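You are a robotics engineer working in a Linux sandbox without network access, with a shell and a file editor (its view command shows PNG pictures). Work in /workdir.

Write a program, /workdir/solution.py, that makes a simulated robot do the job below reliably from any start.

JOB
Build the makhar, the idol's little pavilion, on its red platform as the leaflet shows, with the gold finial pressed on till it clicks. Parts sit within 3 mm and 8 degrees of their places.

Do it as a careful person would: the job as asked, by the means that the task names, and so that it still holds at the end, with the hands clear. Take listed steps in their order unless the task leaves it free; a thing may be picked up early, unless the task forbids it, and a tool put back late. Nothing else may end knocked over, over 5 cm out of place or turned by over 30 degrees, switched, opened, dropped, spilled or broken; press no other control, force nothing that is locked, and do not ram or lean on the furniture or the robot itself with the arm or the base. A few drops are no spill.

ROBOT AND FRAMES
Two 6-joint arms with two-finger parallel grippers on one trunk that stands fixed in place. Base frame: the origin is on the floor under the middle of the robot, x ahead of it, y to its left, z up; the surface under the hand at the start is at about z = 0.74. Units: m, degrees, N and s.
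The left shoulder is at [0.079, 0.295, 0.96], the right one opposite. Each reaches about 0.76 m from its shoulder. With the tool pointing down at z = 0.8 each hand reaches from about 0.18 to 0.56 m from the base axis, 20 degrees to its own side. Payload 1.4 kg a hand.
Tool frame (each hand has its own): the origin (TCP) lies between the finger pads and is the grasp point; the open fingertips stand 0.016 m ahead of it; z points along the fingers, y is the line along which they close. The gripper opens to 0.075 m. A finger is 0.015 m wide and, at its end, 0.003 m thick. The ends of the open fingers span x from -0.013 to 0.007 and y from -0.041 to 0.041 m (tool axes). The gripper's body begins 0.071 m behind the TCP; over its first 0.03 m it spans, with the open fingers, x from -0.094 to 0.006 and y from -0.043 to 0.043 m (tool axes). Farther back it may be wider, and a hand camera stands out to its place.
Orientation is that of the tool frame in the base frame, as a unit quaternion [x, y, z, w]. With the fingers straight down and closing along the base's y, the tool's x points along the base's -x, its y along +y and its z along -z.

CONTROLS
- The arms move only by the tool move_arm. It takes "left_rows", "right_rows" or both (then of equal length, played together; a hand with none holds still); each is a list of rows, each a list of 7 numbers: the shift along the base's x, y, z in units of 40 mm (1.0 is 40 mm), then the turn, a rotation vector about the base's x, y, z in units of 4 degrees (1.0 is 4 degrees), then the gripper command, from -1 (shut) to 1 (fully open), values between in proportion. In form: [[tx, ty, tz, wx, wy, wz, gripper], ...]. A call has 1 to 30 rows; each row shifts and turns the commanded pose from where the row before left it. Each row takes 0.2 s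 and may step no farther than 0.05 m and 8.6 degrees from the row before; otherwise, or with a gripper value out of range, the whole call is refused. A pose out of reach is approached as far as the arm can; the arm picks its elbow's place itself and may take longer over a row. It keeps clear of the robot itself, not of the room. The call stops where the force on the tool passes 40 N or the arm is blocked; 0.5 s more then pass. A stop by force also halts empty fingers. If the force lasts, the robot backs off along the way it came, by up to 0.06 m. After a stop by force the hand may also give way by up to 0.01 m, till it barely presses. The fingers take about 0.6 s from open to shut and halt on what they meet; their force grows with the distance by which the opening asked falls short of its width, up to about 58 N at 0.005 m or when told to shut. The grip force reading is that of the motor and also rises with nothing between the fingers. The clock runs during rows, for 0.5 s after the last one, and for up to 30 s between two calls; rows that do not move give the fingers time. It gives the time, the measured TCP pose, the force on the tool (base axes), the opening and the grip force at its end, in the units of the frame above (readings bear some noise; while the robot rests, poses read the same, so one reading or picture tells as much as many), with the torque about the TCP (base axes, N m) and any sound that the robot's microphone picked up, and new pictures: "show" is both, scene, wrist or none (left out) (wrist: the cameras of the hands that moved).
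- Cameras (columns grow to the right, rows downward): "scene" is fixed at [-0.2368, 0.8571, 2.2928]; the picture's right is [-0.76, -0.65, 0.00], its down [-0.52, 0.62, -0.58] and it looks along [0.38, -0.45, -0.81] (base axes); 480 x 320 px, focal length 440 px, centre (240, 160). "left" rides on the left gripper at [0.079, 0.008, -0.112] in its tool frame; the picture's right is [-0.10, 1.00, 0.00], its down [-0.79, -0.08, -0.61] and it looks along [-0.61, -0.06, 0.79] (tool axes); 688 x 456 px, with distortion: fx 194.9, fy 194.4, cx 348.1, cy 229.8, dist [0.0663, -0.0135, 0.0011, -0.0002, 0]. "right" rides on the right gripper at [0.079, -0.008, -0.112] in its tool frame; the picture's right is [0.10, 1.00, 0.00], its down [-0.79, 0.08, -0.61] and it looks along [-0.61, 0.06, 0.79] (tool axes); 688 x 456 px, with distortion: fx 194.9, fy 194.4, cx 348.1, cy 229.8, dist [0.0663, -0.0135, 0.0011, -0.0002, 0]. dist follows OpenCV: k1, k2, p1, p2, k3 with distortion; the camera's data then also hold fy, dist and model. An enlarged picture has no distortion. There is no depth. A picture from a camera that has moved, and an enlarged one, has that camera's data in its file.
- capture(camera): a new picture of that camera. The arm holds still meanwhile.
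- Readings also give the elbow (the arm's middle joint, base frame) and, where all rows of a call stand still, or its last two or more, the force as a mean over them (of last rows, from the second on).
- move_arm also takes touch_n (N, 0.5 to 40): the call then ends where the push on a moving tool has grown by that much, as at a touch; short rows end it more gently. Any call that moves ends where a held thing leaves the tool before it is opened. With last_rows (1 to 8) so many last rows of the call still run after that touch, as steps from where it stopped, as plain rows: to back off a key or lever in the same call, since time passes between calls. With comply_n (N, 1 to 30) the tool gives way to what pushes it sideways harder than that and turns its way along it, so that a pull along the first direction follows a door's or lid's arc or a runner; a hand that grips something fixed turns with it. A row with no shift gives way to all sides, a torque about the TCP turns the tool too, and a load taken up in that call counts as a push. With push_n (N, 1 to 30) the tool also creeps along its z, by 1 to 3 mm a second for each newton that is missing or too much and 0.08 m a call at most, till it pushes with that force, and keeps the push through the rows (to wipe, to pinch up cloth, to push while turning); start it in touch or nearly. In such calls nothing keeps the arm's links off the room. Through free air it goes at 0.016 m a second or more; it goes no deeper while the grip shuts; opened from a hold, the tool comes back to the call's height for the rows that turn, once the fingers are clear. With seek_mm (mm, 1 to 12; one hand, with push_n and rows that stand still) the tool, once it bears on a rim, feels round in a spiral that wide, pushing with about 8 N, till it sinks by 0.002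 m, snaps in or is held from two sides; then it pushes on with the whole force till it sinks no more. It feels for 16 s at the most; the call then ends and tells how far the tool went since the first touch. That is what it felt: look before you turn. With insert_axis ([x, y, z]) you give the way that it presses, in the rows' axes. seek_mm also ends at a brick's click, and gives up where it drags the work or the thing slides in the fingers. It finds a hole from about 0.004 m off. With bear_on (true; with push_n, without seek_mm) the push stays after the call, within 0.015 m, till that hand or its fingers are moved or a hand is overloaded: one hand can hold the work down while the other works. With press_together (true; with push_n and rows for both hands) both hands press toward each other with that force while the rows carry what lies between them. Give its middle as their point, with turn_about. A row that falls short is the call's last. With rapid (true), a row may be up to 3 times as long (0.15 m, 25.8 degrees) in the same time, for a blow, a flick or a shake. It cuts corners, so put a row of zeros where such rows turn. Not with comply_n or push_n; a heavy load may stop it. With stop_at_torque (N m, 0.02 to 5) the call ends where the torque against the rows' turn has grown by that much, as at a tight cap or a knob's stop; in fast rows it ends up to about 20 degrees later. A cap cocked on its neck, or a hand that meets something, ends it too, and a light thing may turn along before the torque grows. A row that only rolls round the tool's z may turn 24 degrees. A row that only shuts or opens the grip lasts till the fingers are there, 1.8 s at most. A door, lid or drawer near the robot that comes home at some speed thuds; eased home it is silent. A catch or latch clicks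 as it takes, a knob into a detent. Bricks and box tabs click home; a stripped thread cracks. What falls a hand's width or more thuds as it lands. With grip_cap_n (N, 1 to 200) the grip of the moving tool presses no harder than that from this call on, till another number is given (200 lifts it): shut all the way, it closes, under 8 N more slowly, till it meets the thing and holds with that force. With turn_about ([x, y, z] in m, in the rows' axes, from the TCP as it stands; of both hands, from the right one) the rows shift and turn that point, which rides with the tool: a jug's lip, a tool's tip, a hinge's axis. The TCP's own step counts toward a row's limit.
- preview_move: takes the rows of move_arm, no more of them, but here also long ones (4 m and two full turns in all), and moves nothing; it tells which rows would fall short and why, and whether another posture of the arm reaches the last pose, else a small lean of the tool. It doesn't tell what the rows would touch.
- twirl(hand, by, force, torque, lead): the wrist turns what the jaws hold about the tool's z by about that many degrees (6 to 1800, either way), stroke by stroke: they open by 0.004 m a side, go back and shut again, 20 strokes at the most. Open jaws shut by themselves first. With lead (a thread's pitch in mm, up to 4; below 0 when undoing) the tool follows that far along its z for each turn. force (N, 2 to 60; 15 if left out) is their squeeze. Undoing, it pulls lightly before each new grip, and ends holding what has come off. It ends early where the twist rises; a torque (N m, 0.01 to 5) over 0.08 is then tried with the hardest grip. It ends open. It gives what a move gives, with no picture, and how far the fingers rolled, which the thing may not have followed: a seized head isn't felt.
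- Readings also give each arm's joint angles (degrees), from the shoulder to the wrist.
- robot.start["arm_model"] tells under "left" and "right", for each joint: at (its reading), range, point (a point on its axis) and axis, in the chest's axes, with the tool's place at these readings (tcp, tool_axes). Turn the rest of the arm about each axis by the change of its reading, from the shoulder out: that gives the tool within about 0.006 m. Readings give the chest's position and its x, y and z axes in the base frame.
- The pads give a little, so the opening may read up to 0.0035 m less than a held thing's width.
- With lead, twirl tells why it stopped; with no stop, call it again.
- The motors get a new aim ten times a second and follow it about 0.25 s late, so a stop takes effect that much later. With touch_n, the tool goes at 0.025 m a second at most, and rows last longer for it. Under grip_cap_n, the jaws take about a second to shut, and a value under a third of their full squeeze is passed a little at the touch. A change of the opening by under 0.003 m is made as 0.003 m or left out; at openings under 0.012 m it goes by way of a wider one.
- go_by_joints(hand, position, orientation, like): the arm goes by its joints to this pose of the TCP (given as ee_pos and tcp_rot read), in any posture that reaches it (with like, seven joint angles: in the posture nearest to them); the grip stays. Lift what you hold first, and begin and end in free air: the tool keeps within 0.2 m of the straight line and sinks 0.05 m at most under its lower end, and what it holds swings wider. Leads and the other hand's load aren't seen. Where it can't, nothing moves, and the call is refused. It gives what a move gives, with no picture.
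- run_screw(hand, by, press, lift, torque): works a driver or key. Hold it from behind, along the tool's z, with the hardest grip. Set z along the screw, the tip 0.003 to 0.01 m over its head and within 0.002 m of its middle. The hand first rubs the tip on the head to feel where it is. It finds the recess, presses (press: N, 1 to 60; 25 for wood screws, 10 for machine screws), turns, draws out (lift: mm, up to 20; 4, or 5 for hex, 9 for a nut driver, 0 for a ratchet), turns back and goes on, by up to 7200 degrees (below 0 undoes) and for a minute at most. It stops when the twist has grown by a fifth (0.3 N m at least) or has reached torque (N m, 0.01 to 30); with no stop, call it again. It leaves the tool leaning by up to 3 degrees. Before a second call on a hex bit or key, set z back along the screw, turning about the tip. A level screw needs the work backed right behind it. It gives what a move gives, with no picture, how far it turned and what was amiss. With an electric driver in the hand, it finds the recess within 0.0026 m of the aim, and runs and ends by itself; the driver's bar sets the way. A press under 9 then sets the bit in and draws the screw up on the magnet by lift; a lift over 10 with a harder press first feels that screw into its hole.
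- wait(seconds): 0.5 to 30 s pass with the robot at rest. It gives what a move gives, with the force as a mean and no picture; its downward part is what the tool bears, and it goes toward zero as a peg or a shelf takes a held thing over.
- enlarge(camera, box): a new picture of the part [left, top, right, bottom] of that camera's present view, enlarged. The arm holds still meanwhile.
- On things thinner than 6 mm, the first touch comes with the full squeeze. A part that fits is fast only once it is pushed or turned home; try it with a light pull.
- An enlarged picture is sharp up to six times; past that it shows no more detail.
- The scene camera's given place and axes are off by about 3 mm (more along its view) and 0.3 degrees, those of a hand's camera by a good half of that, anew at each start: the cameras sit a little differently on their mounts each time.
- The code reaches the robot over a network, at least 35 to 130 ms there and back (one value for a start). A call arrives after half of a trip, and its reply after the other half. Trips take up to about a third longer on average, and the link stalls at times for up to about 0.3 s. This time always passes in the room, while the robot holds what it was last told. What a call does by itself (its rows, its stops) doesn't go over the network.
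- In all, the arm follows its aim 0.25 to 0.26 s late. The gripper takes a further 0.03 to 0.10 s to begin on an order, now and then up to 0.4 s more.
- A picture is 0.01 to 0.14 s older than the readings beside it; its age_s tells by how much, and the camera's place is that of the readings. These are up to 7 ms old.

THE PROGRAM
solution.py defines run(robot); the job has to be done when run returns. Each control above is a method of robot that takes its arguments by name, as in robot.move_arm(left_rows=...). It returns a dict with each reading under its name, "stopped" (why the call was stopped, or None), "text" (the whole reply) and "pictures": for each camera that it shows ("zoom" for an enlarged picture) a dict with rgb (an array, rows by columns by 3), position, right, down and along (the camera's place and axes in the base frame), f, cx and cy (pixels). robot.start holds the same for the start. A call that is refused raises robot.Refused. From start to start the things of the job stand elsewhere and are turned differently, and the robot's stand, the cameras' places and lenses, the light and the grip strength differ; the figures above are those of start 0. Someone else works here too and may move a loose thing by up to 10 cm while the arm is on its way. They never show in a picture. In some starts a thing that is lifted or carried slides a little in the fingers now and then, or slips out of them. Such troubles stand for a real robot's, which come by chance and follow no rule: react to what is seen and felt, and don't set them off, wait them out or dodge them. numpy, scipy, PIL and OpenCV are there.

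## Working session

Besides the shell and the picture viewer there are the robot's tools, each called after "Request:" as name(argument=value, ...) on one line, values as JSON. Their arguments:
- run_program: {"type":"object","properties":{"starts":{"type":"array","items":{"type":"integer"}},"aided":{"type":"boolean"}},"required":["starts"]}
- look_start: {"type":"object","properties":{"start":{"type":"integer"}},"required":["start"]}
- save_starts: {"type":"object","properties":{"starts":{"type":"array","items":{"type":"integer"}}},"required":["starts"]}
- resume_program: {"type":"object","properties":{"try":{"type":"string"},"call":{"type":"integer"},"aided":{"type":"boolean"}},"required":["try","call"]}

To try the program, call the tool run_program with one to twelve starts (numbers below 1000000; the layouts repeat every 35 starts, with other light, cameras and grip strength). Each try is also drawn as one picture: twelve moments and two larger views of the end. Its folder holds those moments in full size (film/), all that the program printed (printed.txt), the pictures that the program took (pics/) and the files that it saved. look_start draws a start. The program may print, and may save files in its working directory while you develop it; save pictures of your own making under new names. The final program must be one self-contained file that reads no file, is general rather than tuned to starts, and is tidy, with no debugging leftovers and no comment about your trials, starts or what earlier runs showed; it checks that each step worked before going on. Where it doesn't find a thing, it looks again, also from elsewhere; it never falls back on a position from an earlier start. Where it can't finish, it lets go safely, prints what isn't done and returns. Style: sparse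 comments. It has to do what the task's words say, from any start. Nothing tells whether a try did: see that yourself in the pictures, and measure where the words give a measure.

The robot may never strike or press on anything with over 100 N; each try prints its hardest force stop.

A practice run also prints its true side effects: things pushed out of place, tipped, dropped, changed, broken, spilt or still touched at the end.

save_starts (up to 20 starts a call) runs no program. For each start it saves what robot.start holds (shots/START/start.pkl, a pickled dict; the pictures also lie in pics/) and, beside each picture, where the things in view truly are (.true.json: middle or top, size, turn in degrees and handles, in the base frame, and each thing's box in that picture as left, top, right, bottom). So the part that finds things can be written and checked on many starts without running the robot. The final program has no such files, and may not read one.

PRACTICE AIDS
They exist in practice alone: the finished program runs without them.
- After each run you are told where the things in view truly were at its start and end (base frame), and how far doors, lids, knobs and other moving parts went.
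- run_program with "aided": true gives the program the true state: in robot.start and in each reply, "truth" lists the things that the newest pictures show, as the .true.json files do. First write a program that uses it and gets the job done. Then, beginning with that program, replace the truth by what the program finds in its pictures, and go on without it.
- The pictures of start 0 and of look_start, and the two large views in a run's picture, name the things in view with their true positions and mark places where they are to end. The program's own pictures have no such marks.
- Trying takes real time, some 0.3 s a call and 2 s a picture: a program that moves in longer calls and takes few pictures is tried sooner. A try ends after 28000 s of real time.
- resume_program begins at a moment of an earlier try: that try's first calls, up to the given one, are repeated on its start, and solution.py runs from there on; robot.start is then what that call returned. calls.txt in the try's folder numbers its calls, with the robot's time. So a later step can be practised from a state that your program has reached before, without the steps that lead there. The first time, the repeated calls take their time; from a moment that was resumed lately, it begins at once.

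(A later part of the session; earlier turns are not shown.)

```bash
cd /workdir; python tools/build.py && python tools/lint.py; cat src/job.py
```

```text
2509 lines
unused globals []
unused methods []
unread attributes []
defined twice []
long [1877] suspicious []
from plans import *


def drawn_back(T, distance=FAR):
    return shifted(T, -distance * T[:3, 2])


def aligned(shape, T, like):
    """The pose T, turned by the symmetry that brings it nearest to `like`."""
    if shape.round:
        x = like[:3, 0] @ T[:3, :3]
        return T @ pose(yaw=np.arctan2(x[1], x[0]))
    turned = T @ symmetries(shape)
    return turned[(turned[:, :3, :3] * like[:3, :3]).sum((1, 2)).argmax()]


def offset(shape, T, wanted):
    """How far a pose is from the wanted one, in mm and degrees."""
    d = difference(wanted, wanted[:3, 3], aligned(shape, T, wanted))
    return np.array([norm(d[:3]) / MM, deg(norm(d[3:]))])


class Builder:
    def __init__(self, robot):
        self.world = World()
        self.arms = Arms(robot, self.world)
        self.eyes, self.planner = Eyes(self.arms), Planner(self.world)
        self.hands = list(self.world.hands.values())
        self.goals = [Goal(name, at, *rest) for name, places, *rest in STEPS for at in places]

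    @property
    def platform(self):
        for body in self.world.named("platform"):
            return body
        raise Trouble("the platform wasn't found")

    @property
    def clicked(self):
        """Whether the catch was heard to take, and not to let go since."""
        return any(sound in self.arms.heard.split("pop")[-1] for sound in ("snap", "click"))

    def goals_for(self, name):
        return [goal for goal in self.goals if goal.name == name]

    def guides(self, goal):
        """The bodies that a part goes on to, and where it meets them in the platform's frame."""
        if goal.local[2, 3] < 0.1:
            return [(self.platform, np.zeros(3))]
        if goal.local[2, 3] > 0.22:
            return [(g.part, g.local[:3, 3]) for g in self.goals_for("roof")]
        return [(g.part, g.local[:3, 3]) for g in self.goals_for("pillar")
                if (abs(apply(inv(goal.local), g.local[:3, 3])) < SHAPES[goal.name].hi)[:2].all()]

    def seat(self, goal):
        """Where a part belongs, given how its pins really stand."""
        T, height = self.platform.T, goal.local[2, 3] + goal.depth
        lean = [apply(body.T, (height - foot[2]) * UP) - apply(T, [*foot[:2], height]) for body, foot in self.guides(goal)]
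        return shifted(T @ goal.local, np.mean(lean, 0) * [1, 1, 0])

    def sits(self, part, goal):
        return not part.misses and (offset(part.shape, part.T, self.seat(goal)) < (3 + goal.proud / MM, 7)).all()

    def pick(self, part, move):
        hand, arms, world = self.world.hands[move.hand], self.arms, self.world
        grasp, giver = inv(move.T) @ move.tool, part.parent if part.parent in self.hands else None

        def target():
            return aligned(part.shape, part.T, move.T) @ grasp

        note("PICK", part.name, hand.name, move.site.kind, move.tool[:3, 3], "lean %.0f" % deg(np.arccos(-move.tool[2, 2])), "grasp", grasp[:3, 3] / MM, grasp[:3, 2])  # dev
        hand.jaw = arms.roomy(hand, target(), part, move.opening)
        arms.go(hand, drawn_back(target(), max(FAR, arms.stand_off(hand, target(), part))), target())
        try:
            for k, distance in enumerate((0.018, 0, 0)):
                if k == 2 and arms.miss(hand, target()).max() < 0.004:
                    break
                if self.eyes.look(hand, part) is False and not giver:
                    raise Trouble(f"the {part.name} isn't where it was")
                if part.parent is None:
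                    world.rest(part)
                if not giver and (offset(part.shape, part.T, move.T) > (9, 15)).any():
                    raise Trouble(f"the {part.name} has moved")
                if k == 1:
                    arms.settle(hand, drawn_back(target(), 0.018), (2.5, 3), tries=2)
                arms.step(hand, drawn_back(target(), distance))
            if arms.miss(hand, target()).max() < 0.008:
                arms.settle(hand, target(), (1.3, 1.5), tries=3)
                arms.settle(hand, target(), (3, 3), tries=1)
            if arms.miss(hand, target()).max() > 0.004:
                raise Trouble(f"the fingers don't get round the {part.name}")
            arms.grip(hand, 0)
            note("WIDTH %.1f for %.1f" % (hand.width / MM, move.width / MM))  # dev
            if not -0.005 < hand.width - move.width < 0.003 or hand.width < 0.003:
                raise Trouble(f"the grip on the {part.name} failed")
        except Trouble:
            world.shake(part, 2)
            hand.drag = np.zeros(6)
            self.back_off(hand, part, move.opening)
            raise
        T = aligned(part.shape, part.T, move.T)
        world.clamp(part, hand, apply(T, move.contact), T[:3, :3] @ move.axis)
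        if giver:
            giver.load = None
            self.back_off(giver, part, giver.width + 0.014)
        elif move.site.rise:
            arms.slide(hand, shifted(hand.T, move.site.rise * UP))
        world.shake(part, 0.7)
        self.eyes.look(hand, part)
        note("HELD", offset(part.shape, part.local, inv(grasp)), "width %.1f" % (hand.width / MM))  # dev
        if gaps(carry(tool_balls(hand.width), hand.T), [(part.shape, part.T)], floor=0).min() > 0.003:
            self.let_go(hand)
            raise Trouble(f"the {part.name} stayed behind")

    def back_off(self, hand, part, opening):
        self.arms.grip(hand, self.arms.roomy(hand, hand.T, part, opening))
        self.arms.slide(hand, drawn_back(hand.T, self.arms.stand_off(hand, hand.T, part)))

    def let_go(self, hand, parent=None):
        self.arms.relax(hand)
        part, hand.load = hand.load, None
        self.world.attach(part, parent)
        self.world.loosen(part, loose(1.5, 3))
        self.back_off(hand, part, hand.width + 0.014)

    def lower(self, hand, tool_at, height, forces=(2.5,)):
        """Goes down from a height till the part bears. Returns how far that was above the pose `tool_at(0)`."""
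        def above():
            return hand.T[2, 3] - tool_at(0)[2, 3]

        while height > 0:
            height = min(above(), height - 0.016 if height > 0.021 else 0.004 if height > 0.009 else -0.001)
            self.arms.step(hand, tool_at(height), touching=True)
            for force in forces:
                if above() > max(height + 0.004 * (height > 0), 0.0006 * force - MM):
                    self.arms.bear(hand, tool_at(above() - MM), force, 0.5)
            if above() > height + 0.005:
                break
        return above()

    def put_down(self, hand, move):
        part = hand.load

        def tool_at(height):
            return shifted(aligned(part.shape, move.T, move.tool @ part.local), height * UP) @ inv(part.local)

        note("DOWN", part.name, hand.name, move.T[:3, 3], move.T[:3, 2])  # dev
        self.arms.go(hand, tool_at(move.site.rise), move.tool, drawn_back(move.tool))
        self.world.shake(part, 0.5)
        for body in (self.platform, part):
            self.eyes.look(hand, body)
        self.lower(hand, tool_at, move.site.rise)
        self.let_go(hand)
        self.eyes.look(hand, part)
        self.world.rest(part)

    def post_observer(self, hand, bodies, tools, unlike=()):
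        """Brings the other hand's camera to where it can watch this hand work at some poses."""
        observer, now = self.world.other(hand), hand.T
        hand.T = tools[0]
        swept = self.arms.balls(hand, np.array([*tools, now])) + [0, 0, 0, 0.009]
        T = self.eyes.viewpoint(observer, bodies, 30, [hand.camera[:3, 3], *unlike], keep_off=swept)[1]
        hand.T = now
        note("OBSERVER", None if T is None else T[:3, 3])  # dev
        self.eyes.visit(observer, T)

    def watch(self, hand, bodies):
        for watcher in (hand, self.world.other(hand)):
            for body in bodies:
                self.eyes.look(watcher, body)
        if self.platform.doubtful:
            raise Trouble("the platform isn't where it was")

    def insert(self, hand, goal, move):
        part, arms, world = hand.load, self.arms, self.world
        guides, tried = [body for body, _ in self.guides(goal)], []

        def tool_at(height):
            T = aligned(part.shape, self.seat(goal), move.tool @ part.local)
            return shifted(T, height * self.platform.T[:3, 2]) @ inv(part.local)

        note("INSERT", part.name, hand.name, goal.local[:3, 3], "lean %.0f" % deg(np.arccos(-move.tool[2, 2])), deg(joints(hand.root, move.tool)))  # dev
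        tools = [tool_at(goal.depth + 0.005), tool_at(goal.depth + 0.04), tool_at(0), drawn_back(tool_at(0))]
        self.post_observer(hand, [part] + guides, tools)
        if self.eyes.look(world.other(hand), self.platform) is False:
            raise Trouble("the platform isn't where it was")
        arms.go(hand, tool_at(goal.depth + 0.018))
        for attempt in range(6):
            if attempt % 2 == 0:
                self.post_observer(hand, [part] + guides, tools, tried)
                tried.append(world.other(hand).camera[:3, 3])
            world.shake(part, 0.5)
            self.watch(hand, guides + [part])
            stretched = hand.joints_for(tool_at(goal.depth + 0.004), 2)[2] < rad(20)
            if stretched or part.misses > 1 or norm(rotvec(tool_at(0)[:3, :3].T @ move.tool[:3, :3])) > rad(8):
                raise Trouble(f"the {part.name} has shifted in the fingers")
            try:
                if self.enter(hand, goal, guides, tool_at):
                    break
            except Trouble:
                arms.slide(hand, tool_at(goal.depth + 0.01), touching=True)
                raise
            arms.slide(hand, tool_at(goal.depth + 0.004), touching=True)
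        else:
            raise Trouble(f"the {part.name} won't go in")
        note("SEATED", difference(hand.T, part.T[:3, 3], tool_at(0)) * np.repeat([-1000, -57.3], 3))  # dev
        self.let_go(hand, self.platform)
        self.verify(hand, part, goal)

    def enter(self, hand, goal, guides, tool_at):
        """Lines the held part up over its place and lets it down. Returns whether it went all the way."""
        part, arms = hand.load, self.arms
        ends = [way * 0.85 * part.shape.hi[0] * (not part.shape.round and part.name != "seat") * X for way in (-1, 1)]

        def above():
            return part.T[2, 3] - self.seat(goal)[2, 3]

        far = arms.miss(hand, tool_at(goal.depth + 0.004)).max() > 0.008
        arms.settle(hand, tool_at(goal.depth + 0.004), (goal.slack, 1.8), apply(part.local, ends))
        if far:
            self.watch(hand, guides[:2] + [part])
            arms.settle(hand, tool_at(goal.depth + 0.004), (goal.slack, 1.8), apply(part.local, ends))
        note("HOVER", difference(hand.T, part.T[:3, 3], tool_at(goal.depth)) * np.repeat([-1000, -57.3], 3), "sd", np.sqrt(np.diag(self.world.spread(part, guides[0], part.T[:3, 3])))[:3] / MM)  # dev
        if part.name == "finial":
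            arms.heard = ""
        arms.step(hand, tool_at(goal.depth - 0.006), touching=True)
        for force in (1.5, 2, 2.5, 4) if len(guides) == 1 else (2, 2.5):
            if above() > goal.depth - 0.0045:
                back = np.clip((self.seat(goal) - part.T)[:3, 3] * [0.5, 0.5, 0], -MM, MM)
                arms.step(hand, shifted(tool_at(above() - MM), back), touching=True)
            if above() > goal.depth - 0.0045:
                arms.bear(hand, tool_at(above() - MM), force, 0.6)
        note("ENTRY", difference(hand.T, part.T[:3, 3], tool_at(goal.depth)) * np.repeat([-1000, -57.3], 3))  # dev
        if above() < goal.depth - 0.0045:
            self.lower(hand, tool_at, above(), (2.5, 5))
        if above() >= 0.003 + goal.proud: note("BLOCKED %.1f of %.1f" % (above() / MM, goal.depth / MM))  # dev
        return above() < 0.003 + goal.proud

    def verify(self, hand, part, goal):
        """Checks that a part that was let go sits in its place, if need be from more sides."""
        goal.part, part.placed = None, False
        self.watch(hand, [self.platform, part])
        for _ in range(2):
            if not self.sits(part, goal):
                self.world.shake(part, 1.5)
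                watcher = self.eyes.approach(part, 25)
                for body in dict.fromkeys([self.platform, *dict(self.guides(goal)), part]):
                    self.eyes.look(watcher, body)
        note("PLACED", part.name, offset(part.shape, part.local, goal.local), difference(goal.local, goal.local[:3, 3], aligned(part.shape, part.local, goal.local)) * np.repeat([1000, 57.3], 3), part.misses)  # dev
        if not self.sits(part, goal) and not (goal.proud and self.clicked):
            raise Trouble(f"the {part.name} doesn't sit right")
        goal.part, part.placed = part, True

    def press(self, goal):
        """Takes a new hold of the finial and presses it down, harder and harder, till it clicks."""
        part, move = goal.part, self.planner.pressing(goal.part)
        if move is None:
            raise Trouble(f"the {goal.name} is out of reach")
        hand = self.world.hands[move.hand]

        def home():
            return aligned(part.shape, self.seat(goal), part.T) @ inv(part.local)

        hand.shunned.append(move.tool)
        self.pick(part, move)
        try:
            for force in range(6, 34, 3):
                self.arms.bear(hand, home(), force)
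                if self.clicked or self.arms.miss(hand, home())[0] > 0.008:
                    break
            for force in (0.5 * force, 2):
                self.arms.bear(hand, home(), force)
        finally:
            note("CLICK", self.clicked)  # dev
            self.let_go(hand, self.platform)
        self.verify(hand, part, goal)

    def straighten(self, goal):
        """Nudges a panel upright that leans in its slot."""
        panel, arms = goal.part, self.arms
        for attempt in range(5):
            self.eyes.confirm(self.eyes.approach(panel, 50), [self.platform, panel])
            sides = symmetries(panel.shape)
            leans = deg((self.seat(goal) @ sides)[:, :3, 1] @ panel.T[:3, 2])
            note("LEAN %.1f" % leans[0], "foot %.1f" % ((inv(self.seat(goal)) @ panel.T)[1, 3] / MM), panel.misses)  # dev
            if not self.sits(panel, goal):
                self.verify(self.hands[0], panel, goal)
                continue
            move = leans.max() > 1.2 + 0.25 * attempt and self.planner.nudging(panel, self.seat(goal) @ sides[leans.argmax()])
            if not move:
                return
            self.checkpoint("nudge")  # dev
            hand = self.world.hands[move.hand]

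            def beside(distance):
                return self.seat(goal) @ sides[leans.argmax()] @ pose(distance * Y) @ inv(move.T) @ move.tool

            hand.jaw = 0
            arms.go(hand, drawn_back(beside(0.02)), move.tool)
            self.watch(hand, [self.platform, panel])
            arms.slide(hand, beside(0.02))
            arms.settle(hand, beside(0.014), (2, 1.5), tries=3)
            for _ in range(3):
                if gaps(carry(tool_balls(0.0), hand.T), [(panel.shape, self.seat(goal))]).min() > 0.0017:
                    arms.step(hand, beside(0.0005), pace=0.0005)
            arms.step(hand, beside(0.02), touching=True, pace=0.004)
            arms.slide(hand, drawn_back(hand.T, arms.stand_off(hand, hand.T, panel)))

    def make_room(self):
        """Slides the bare platform a few centimetres by its peg, if a part couldn't be reached otherwise."""
        platform, arms = self.platform, self.arms
        leg = self.planner.towing(self.goals, platform)
        note("REHEARSE", [(g.name[:3], round(float(c), 1)) for g, c in self.planner.now.items() if c > 2], leg and leg[1].T[:3, 3] - platform.T[:3, 3])  # dev
        if leg is None:
            return
        hand = self.world.hands[leg[0].hand]
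        try:
            self.pick(platform, leg[0])
            target = shifted(hand.T, (leg[1].T - platform.T)[:3, 3] * [1, 1, 0])
            for force in range(2, 10):
                way = (target - hand.T)[:3, 3] * [1, 1, 0]
                if way @ unit((leg[1].T - leg[0].T)[:3, 3]) > 0.002:
                    arms.bear(hand, target, force, way=unit(way))
        finally:
            if hand.load:
                self.let_go(hand)
            level = pose([*platform.T[:2, 3], TABLE], yaw=np.arctan2(platform.T[1, 0], platform.T[0, 0]))
            self.world.put(platform, level, loose([5, 5, 0.2], [0.1, 0.1, 4]))
        self.eyes.look(hand, platform)
        self.eyes.look(self.eyes.approach(platform), platform)

    def roll_clear(self, name):
        """Rolls parts that lie too close to an edge for a finger away from it, between the open fingertips."""
        for part in [b for b in self.world.named(name) if b.parent is None and not b.misses]:
            move = self.planner.rolling(part)
            if move:
                hand = self.world.hands[move.hand]
                hand.jaw = move.opening
                hand.shunned.append(move.tool)
                note("ROLL", name, hand.name, self.planner.roomier(part) / MM, move.tool[:3, 3], move.tool[:3, 2], (move.T - part.T)[2, 3] / MM)  # dev
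                self.arms.go(hand, drawn_back(move.tool), move.tool)
                before = part.centre
                if self.eyes.look(hand, part) and norm(part.centre - before) < 0.009:
                    self.arms.slide(hand, shifted(move.tool, part.centre - before))
                    self.arms.settle(hand, shifted(move.tool, part.centre - before), (2, 1.5), tries=3)
                    shift = self.planner.roomier(part)
                    self.arms.slide(hand, shifted(move.tool, part.centre - before + shift + 0.0035 * unit(shift)), touching=True)
                    self.world.put(part, shifted(part.T, shift), loose([4, 4, 1], [5, 5, 15]))
                    self.back_off(hand, part, move.opening)
                    self.eyes.inspect(part)

    def checkpoint(self, *words):  # dev
        pass  # dev

    def advance(self, goal, patience):
        """Takes the next step towards filling a goal."""
        target = self.planner.target(goal, self.platform.T)
        hand = next((h for h in self.hands if h.load), None)
        if hand:
            part = hand.load
            move = self.planner.aside(hand) if part.misses > 1 else self.planner.from_hand(hand, target, patience)
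        else:
            parts = [b for b in self.world.named(goal.name) if not b.placed and not b.misses]
            parts = [b for b in parts if self.platform in self.world.under(b.centre)] or parts
            for part in parts:
                if self.sits(part, goal):
                    self.world.attach(part, self.platform)
                    return self.verify(self.eyes.approach(part, 25), part, goal)
            plans = [(*self.planner.from_rest(part, target), part) for part in parts]
            _, move, part = min(plans, key=lambda plan: plan[0], default=(0, None, None))
            note("PLAN", goal.name, [round(float(p[0]), 1) for p in plans])  # dev
        if move is None:
            if not hand:
                self.roll_clear(goal.name)
            raise Trouble(f"no {goal.name} can be brought to its place")
        try:
            if not hand:
                self.pick(part, move)
            elif move.site.kind == "air":
                self.arms.go(hand, move.site.giver[1])
                self.pick(part, move)
            elif move.site.kind == "table":
                self.put_down(hand, move)
            else:
                self.insert(hand, goal, move)
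        except Trouble:
            self.world.hands[move.hand].shunned.append(move.tool)
            raise

    def recover(self, name):
        """Brings what is known up to date after a step has failed."""
        world = self.world
        for hand in filter(self.arms.slipped, self.hands):
            part, hand.held = hand.load, hand.width
            part.misses, part.views = 2, []
            if hand.width < 0.003:
                fall = part.centre[2] - world.ground(part.centre, part) - 0.02
                places = [T for T in map(self.seat, self.goals_for(part.name)) if norm((T - part.T)[:2, 3]) < 0.015]
                world.put(part, places[0] if places else shifted(part.T, -fall * UP), loose(5, 5))
                part.hits, part.misses, hand.load = 0, 1, None
        for hand in self.hands:
            hand.astray |= abs(hand.drag).max() > rad(1.5)
            if hand.load and hand.load.misses > 1:
                self.eyes.relocate(hand.load)
        for _ in range(2):
            for body in world.named("platform", name):
                if (body.misses or body.hits < 2) and not body.doubtful and not body.placed:
                    self.eyes.look(self.eyes.approach(body), body)
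            self.eyes.take_stock("platform", name)

    def attempt(self, name, action, *arguments):
        try:
            action(*arguments)
        except Trouble as trouble:
            note("TROUBLE", trouble)  # dev
            self.recover(name)

    def fill(self, goal):
        if goal.part is None: self.checkpoint(goal.name)  # dev
        for hand in self.hands:
            hand.shunned = []
        for k in range(12):
            self.planner.ease = 0.003 * ramp(k, 1, 7)
            if goal.part is None:
                self.attempt(goal.name, self.advance, goal, 0.4 * k)
            elif goal.proud and not self.clicked:
                self.attempt(goal.name, self.press, goal)
            else:
                return
        raise Trouble(f"the {goal.name} " + ("didn't click" if goal.part else "couldn't be put in place"))

    def build(self):
        if not self.world.bodies: self.eyes.take_stock(*KIT)  # dev
        # final: self.eyes.take_stock(*KIT)
        order, racked = [step[0] for step in STEPS], [place[0] for place in RACK_PLACES]
        self.goals.sort(key=lambda g: (order.index(g.name), (self.platform.T @ g.local)[:2, 3] @ [-1, -0.3 if g.name in racked else 0.3]))
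        if not self.goals[0].part: self.checkpoint("room"); self.attempt("platform", self.make_room)  # dev
        # final: self.attempt("platform", self.make_room)
        self.attempt("finial", self.roll_clear, "finial")
        for name in order:
            if all(g.part for g in self.goals_for(name)) and name != "finial": continue  # dev
            for goal in self.goals_for(name):
                self.fill(goal)
            for panel in self.goals_for("back panel") * (name in ("back panel", "pillar", "beam", "finial")):
                self.attempt(panel.name, self.straighten, panel)
                self.fill(panel)
        for goal in self.astray():
            if goal.name not in ("corner dome", "finial"):
                raise Trouble(f"the {goal.name} no longer sits right")
            self.recover(goal.name)
            self.fill(goal)
        self.fill(self.goals[-1])

    def astray(self):
        """Looks the finished pavilion over. Returns the goals whose parts are no longer in place."""
        doubted = self.goals
        for elevation in (30, 15, 40):
            if doubted:
                hand = self.eyes.approach(doubted[len(doubted) // 2].part, elevation, 0.27)
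                self.eyes.look(hand, self.platform)
                for goal in doubted:
                    self.eyes.look(hand, goal.part)
                doubted = [goal for goal in doubted if not self.sits(goal.part, goal)]
                note("FINAL", [(g.name, g.part.misses, offset(g.part.shape, g.part.T, self.seat(g))) for g in doubted])  # dev
        for goal in doubted:
            goal.part.placed, goal.part = False, None
        return doubted

    def set_down(self, hand):
        """Lets the held part down just where it is."""
        start = hand.T
        height = (carry(self.arms.on_tool(hand), start) @ [0, 0, 1, -1]).min() - TABLE
        with suppress(Trouble):
            self.lower(hand, lambda above: shifted(start, (above - height) * UP), height)
        self.let_go(hand)

    def leave(self):
        """Puts down what is still held and takes the hands away."""
        self.planner.ease = 0.003
        for last in (False, False, False, True):
            for hand in self.hands:
                hand.load = None if hand.width < 0.003 else hand.load
                with suppress(Trouble):
                    move = hand.load and not last and self.planner.aside(hand)
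                    if move:
                        hand.shunned.append(move.tool)
                        self.put_down(hand, move)
                    elif hand.load:
                        self.eyes.visit(hand, self.arms.rest_pose(hand))
                        self.set_down(hand)
                    self.arms.park(hand)

    def run(self):
        try:
            self.build()
            print("Finished: every part is in its place and the finial clicked.")
        except Exception as trouble:
            print(f"Not finished: {trouble}. Not in place: {[goal.name for goal in self.goals if not goal.part]}")
            import traceback; note("GAVE UP" if isinstance(trouble, Trouble) else "CRASH " + traceback.format_exc())  # dev
        self.leave()


def run(robot):
    Builder(robot).run()
```

```bash
cd /workdir; cat src/plans.py
```

```text
from eyes import *
from copy import deepcopy

# the leaflet's steps: part, its places on the platform, height, heading, how deep it goes on
STEPS = [("seat", [PEG_AT], DECK, 0, 10), ("railing", [(-78, 0), (78, 0)], DECK - 12, 90, 12), ("back panel", [(0, 55)], DECK - 12, 0, 12),
         ("pillar", POSTS, DECK, 0, 16.8), ("beam", [(-78, 0), (78, 0)], 178, 90, 45), ("arch", [(0, 55), (0, -55)], 190, 0, 33),
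         ("roof", [(0, 0)], 202, 0, 21), ("corner dome", POSTS, 208, 0, 15), ("orange dome", [(0, 0)], 228, 0, 58),
         ("green dome", [(0, 0)], 252, 0, 34), ("finial", [(0, 0)], 274, 0, 12)]


class Goal:
    def __init__(self, name, at, z, yaw, depth):
        self.name, self.local, self.depth = name, pose(np.r_[at, z] * MM, yaw=rad(yaw)), depth * MM
        self.part, self.slack = None, 0.7 if name in ("railing", "back panel") else 1.0
        self.proud = 0.004 * (name == "finial")  # so far it may stand above its place until it is pressed


class Planner:
    """Chooses hands and grasps, with a stop on the table or a handover where one grasp won't do."""

    def __init__(self, world):
        self.world, self.ease = world, 0.0

    def rated(self, site, shape, grasps, ease=0.0):
        return site.rate(shape, grasps, list(self.world.hands.values()), self.ease + ease)

    def target(self, goal, platform):
        return Site("goal", platform @ goal.local, goal.depth + 0.015)

    def clearings(self, part):
        """A few level, empty spots to put a part down on."""
        front = max(b.T[0, 3] for b in self.world.named("rack", "board")) - 0.2
        spots = np.stack(grid(np.arange(front + part.shape.radius, 0.56, 0.015), np.arange(-0.6, 0.6, 0.015), 0), 1)
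        room = np.minimum(0.77 - part.shape.radius - norm(spots, axis=1), 0.08)
        for body in self.world.bodies:
            local = apply(inv(body.T), spots + body.centre[2] * UP)
            outside = np.maximum(body.shape.lo - local, local - body.shape.hi)
            if body is not part:
                room = np.minimum(room, (abs(outside[:, :2].max(1)) + 0.015 if body.name == "board" else outside.max(1)) - part.shape.radius)
        found = {(norm(spots[:, :2] - [0.36, y], axis=1) - 2 * room + (room < 0.022)).argmin() for y in (0, 0.14, -0.14)}
        return [spots[k] + self.world.ground(spots[k], part) * UP for k in found if room[k] > 0.022]

    def stops(self, part):
        sites, shape = [], part.shape
        for spot in self.clearings(part):
            for k, T in enumerate(shape.rests):
                feet = apply(T, shape.corners)
                steady = np.ptp(feet[feet[:, 2] < 0.3 * MM], axis=0)[:2].min() > apply(T, shape.middle)[2]
                if steady or shape.round and k == len(shape.rests) - 1:
                    for yaw in np.arange(0, 360 if k else 360 / len(symmetries(shape)), 45):
                        sites.append(Site("table", pose(spot, yaw=rad(yaw)) @ T, 0.03, 2 if steady else 4))
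        return sites

    def handovers(self, part, grasps, holds, things):
        """Sites at which the other hand can take a part from one of the holds (cost, hand, grasp, width, pick)."""
        sites = []
        for cost, hand, grasp, width, pick in holds:
            side = np.sign(hand.base[1])
            x, z, yaw, lean, roll = grid((0.3, 0.38, 0.46), (0.92, 1.02, 1.12), (-20, -50, -80), (20, 50, 85), (-80, -40, 0, 40, 80))
            tools = tool_pose((0, 0, 0), side * rad(yaw), rad(lean)) @ turn(UP, roll)
            tools = shifted(tools, np.stack([x, 0 * x, z], 1) - tools[:, :3, :3] @ apply(inv(grasp), part.shape.centre))
            q = joints(hand.root, np.stack([tools, shifted(tools, -FAR * tools[:, :3, 2])], 1))
            effort, seen = strain(q).mean(1), set()
            on_tool = np.vstack([tool_balls(min(width + 0.013, OPEN)), carry(part_balls(part.shape), inv(grasp))])
            for k in np.argsort(effort):
                kind = yaw[k], lean[k], roll[k]
                if effort[k] < 1 and kind not in seen and len(seen) < 60 / len(holds) and gaps(arm_balls(hand.root, q[k], on_tool), things).min() > 0.03:
                    seen.add(kind)
                    site = Site("air", tools[k] @ inv(grasp), 0, cost + effort[k] + 2.5)
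                    site.hands, site.giver = [self.world.other(hand).name], (pick, tools[k])
                    site.others = arm_balls(hand.root, q[k], on_tool[:len(TOOL)]).reshape(-1, 4) + [0, 0, 0, 0.004]
                    sites.append(self.rated(site, part.shape, grasps))
        return sites

    def onward(self, part, sources, target, things, best=(np.inf, [])):
        """The cheapest chain from some sites to the target, with up to two stops on the table."""
        best, stops = min(best, cheapest_chain([sources, [target]], things, best[0]), key=lambda found: found[0]), []
        for count in (1, 2):
            if best[0] > min(site.extra for site in sources) + 3.5 * count:
                stops = stops or [self.rated(site, part.shape, target.grasps) for site in self.stops(part)]
                best = min(best, cheapest_chain([sources] + [stops] * count + [[target]], things, best[0]), key=lambda found: found[0])
        return best

    def from_rest(self, part, target):
        """The cost of bringing a lying or standing part to the target, and the first grasp."""
        things, grasps = self.world.things(part), grasps_of(part.shape)
        self.rated(target, part.shape, grasps)
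        rise = target.rise if norm(part.T[:3, 3] - target.T[:3, 3]) < target.rise else 0.03
        skews = [0, -12, 12, -24, 24] if not part.parent or part.T[2, 2] < 0.98 else [0, -8, 8] if part.name in ("arch", "beam") else [0]
        skews += [-36, 36] * (part.name == "back panel" and bool(part.T[2, 2] < 0.7))
        cost, first = np.inf, None
        for ways in ([(0, 0, 0.013)], [(abs(skew) / 8 + extra, skew, gape) for skew in skews for extra, gape in ((0, 0.013), (1, 0.007))]):
            sources = [self.rated(Site("rest", part.T, rise, *way), part.shape, grasps) for way in ways]
            sources = [site for site in sources if self.holds(site, things, 1)]
            if not sources:
                continue
            cost, legs = self.onward(part, sources, target, things)
            self.legs = legs  # dev
            first = legs[0][0] if legs else None
            holds = [hold for site in sources for hold in self.holds(site, things)] if cost > 4 and part.shape.radius > 0.035 else []
            if holds:
                airs = self.handovers(part, grasps, sorted(holds, key=lambda hold: hold[0])[:6], things)
                cost, legs = self.onward(part, airs, target, things, (cost, [])) if airs else (cost, [])
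                first = legs[0][0].site.giver[0] if legs else first
                self.legs = legs or self.legs  # dev
            if first:
                break
        return cost, first

    def roomier(self, part):
        """The sideways shift that takes a small lying part clear of what it lies against."""
        if part.name not in ("finial", "corner dome") or abs(part.T[2, 2]) > 0.7:
            return np.zeros(3)
        things, balls = self.world.things(part, *self.world.under(part.centre)), carry(part_balls(part.shape), part.T)
        shifts = np.outer(sorted(np.arange(-7, 8) * 0.002, key=abs), unit(np.cross(part.T[:3, 2], UP)))
        room = np.minimum(gaps(balls + np.pad(shifts, ((0, 0), (0, 1)))[:, None], things, floor=0).min(1), 0.012)
        return shifts[room.argmax() if room[0] < min(0.007, room.max() - 0.003) else 0]

    def rolling(self, part):
        """A high, loose hold of a part that can be kept while it is rolled clear."""
        shift, grasps = self.roomier(part), grasps_of(part.shape)
        for lift in (0.004, 0.007, 0.01, 0.013) if shift.any() else ():
            sites = [[self.rated(Site("table", shifted(part.T, lift * UP + d), 0, gape=0.007), part.shape, grasps)] for d in (0, shift)]
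            for take, _ in cheapest_chain(sites, self.world.things(part))[1]:
                return take
        return None

    def nudging(self, panel, upright):
        """A pose of the shut fingertips that pushes back a panel that leans to the +y side of its upright pose."""
        sites = [self.rated(Site("rest", upright @ pose(d * Y), 0, gape=0), panel.shape, touches_of(panel.shape)) for d in (0, 0.02)]
        for site in sites:
            site.cost[:, :, 1:] = np.inf
        return next((touch for touch, _ in cheapest_chain([sites[:1], sites[1:]], self.world.things(panel))[1]), None)

    def pressing(self, part):
        """A way to take hold of a seated part with the wrist nearly over it."""
        site = self.rated(Site("rest", shifted(part.T, -0.003 * UP), 0), part.shape, grasps_of(part.shape))
        h, g, s = np.nonzero(site.cost < np.inf)
        site.cost[h, g, s] += 25 * norm((site.tools(g, s)[:, :3, :3] @ [CRANK, 0, HAND + WRIST])[:, :2], axis=1)
        return next((hold[-1] for hold in self.holds(site, self.world.things(part))), None)

    def holds(self, site, things, count=6):
        """A few good and unlike ways to pick a part up."""
        found, extra = [], np.tile(site.grasps.costs, (2, 1))
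        while len(found) < count:
            total = site.cost.min(2) + extra
            h, g = np.unravel_index(total.argmin(), total.shape)
            if total[h, g] == np.inf:
                break
            if site.settle(h, g, extra[h], things):
                pick, tools = Move(site, h, g), site.grasps.tools
                found.append((total[h, g] + site.extra, self.world.hands[pick.hand], tools[g], pick.width, pick))
                extra[h, norm((tools - tools[g]) * [1, 1, 1, 30], axis=(1, 2)) < 0.9] = np.inf
        return found

    def leaving(self, hand, site):
        """The cost of leaving the held part at a site, and the move for it."""
        part, h = hand.load, HANDS.index(hand.name)
        site = self.rated(site.for_hand(hand.name), part.shape, Grasps([inv(part.local)], [None], [hand.width + MM], [0]), 0.002)
        while site.cost.min() < np.inf and not site.settle(h, 0, np.zeros(1), self.world.things(part)):
            pass
        return site.cost.min(), Move(site, h, 0)

    def aside(self, hand):
        """A move that lays the held part down: in a steady pose, or else just as it hangs."""
        part, anyhow = hand.load, []
        balls = np.vstack([tool_balls(hand.width), carry(part_balls(part.shape), part.local)])
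        for spot, lean in [(spot, lean) for spot in self.clearings(part) for lean in range(-30, 60, 15)]:
            tool = tool_pose(spot, np.arctan2(*(spot - hand.base)[1::-1]), rad(lean))
            middle, lowest = apply(tool @ part.local, part.shape.centre), (carry(balls, tool) @ [0, 0, 1, -1]).min()
            anyhow.append(Site("table", shifted(tool @ part.local, spot - [*middle[:2], lowest - MM]), 0.03, 10 + 300 * (middle[2] - lowest)))
        ways = [(cost + site.extra, move) for site in self.stops(part) + anyhow for cost, move in [self.leaving(hand, site)] if cost < np.inf]
        return min(ways, key=lambda way: way[0], default=(0, None))[1]

    def from_hand(self, hand, target, patience):
        """What to do with a held part: a move that leaves it somewhere, or one by which the other hand takes it."""
        cost, move = self.leaving(hand, target)
        if cost < 3.5 + patience:
            return move
        part = hand.load
        things, grasps, sources = self.world.things(part), grasps_of(part.shape), []
        for site in self.stops(part):
            effort, site.giver = self.leaving(hand, site)
            if effort < np.inf:
                site.extra += effort
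                sources.append(self.rated(site, part.shape, grasps))
        if part.shape.radius > 0.035:
            sources += self.handovers(part, grasps, [(0, hand, inv(part.local), hand.width, None)], things)
        legs = self.onward(part, sources, self.rated(target, part.shape, grasps), things, (cost - patience, []))[1] if sources else []
        if legs:
            return legs[0][0] if legs[0][0].site.kind == "air" else legs[0][0].site.giver
        return move if cost < np.inf else self.aside(hand)

    def rehearse(self, goals, T, wanted):
        """What the wanted goals would cost if all were filled in order with the platform at T, and the arms a little shorter."""
        world, costs = deepcopy(self.world, {id(shape): shape for shape in SHAPES.values()}), {}
        world.named("platform")[0].local = T
        for hand in world.hands.values():
            hand.base = hand.base - 0.012 * X
        for goal in goals:
            for part in sorted([b for b in world.named(goal.name) if not b.placed], key=lambda b: b.T[2, 2] < 0.98)[:1]:
                if goal in wanted:
                    part.local = shifted(part.local, Planner(world).roomier(part))
                    costs[goal] = min(Planner(world).from_rest(part, self.target(goal, T))[0] - 4 * (part.T[2, 2] < 0.98), 20)
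                part.parent, part.local, part.placed = None, T @ goal.local, True
        return costs

    def towing(self, goals, platform):
        """If some part is hard to reach, the two moves that slide the platform to a better place near by."""
        now, things = self.rehearse(goals, platform.T, goals), self.world.things(platform)
        hard, options = [goal for goal in now if now[goal] > 6.5], []
        self.now = now  # dev
        balls, grasps = carry(part_balls(platform.shape), platform.T), grasps_of(platform.shape)
        need = np.minimum(gaps(balls, things, floor=0) - MM, 0.006)
        for way in spokes(12) if hard else ():
            free = np.cumprod([(gaps(balls + np.r_[d * way, 0], things, floor=0) > need).all() for d in np.arange(1, 11) * 0.004]).sum()
            if free > 2:
                T = shifted(platform.T, 0.004 * free * way)
                options.append((sum(self.rehearse(goals, T, hard).values()), T))
        self.options = options  # dev
        for cost, T in sorted(options, key=lambda option: option[0])[:3]:
            if cost < sum(map(now.get, hard)) - 3 and sum(self.rehearse(goals, T, goals).values()) < sum(now.values()) - 3:
                for leg in cheapest_chain([[self.rated(Site("table", at, 0), platform.shape, grasps)] for at in (platform.T, T)], things)[1]:
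                    return leg
        return None
```

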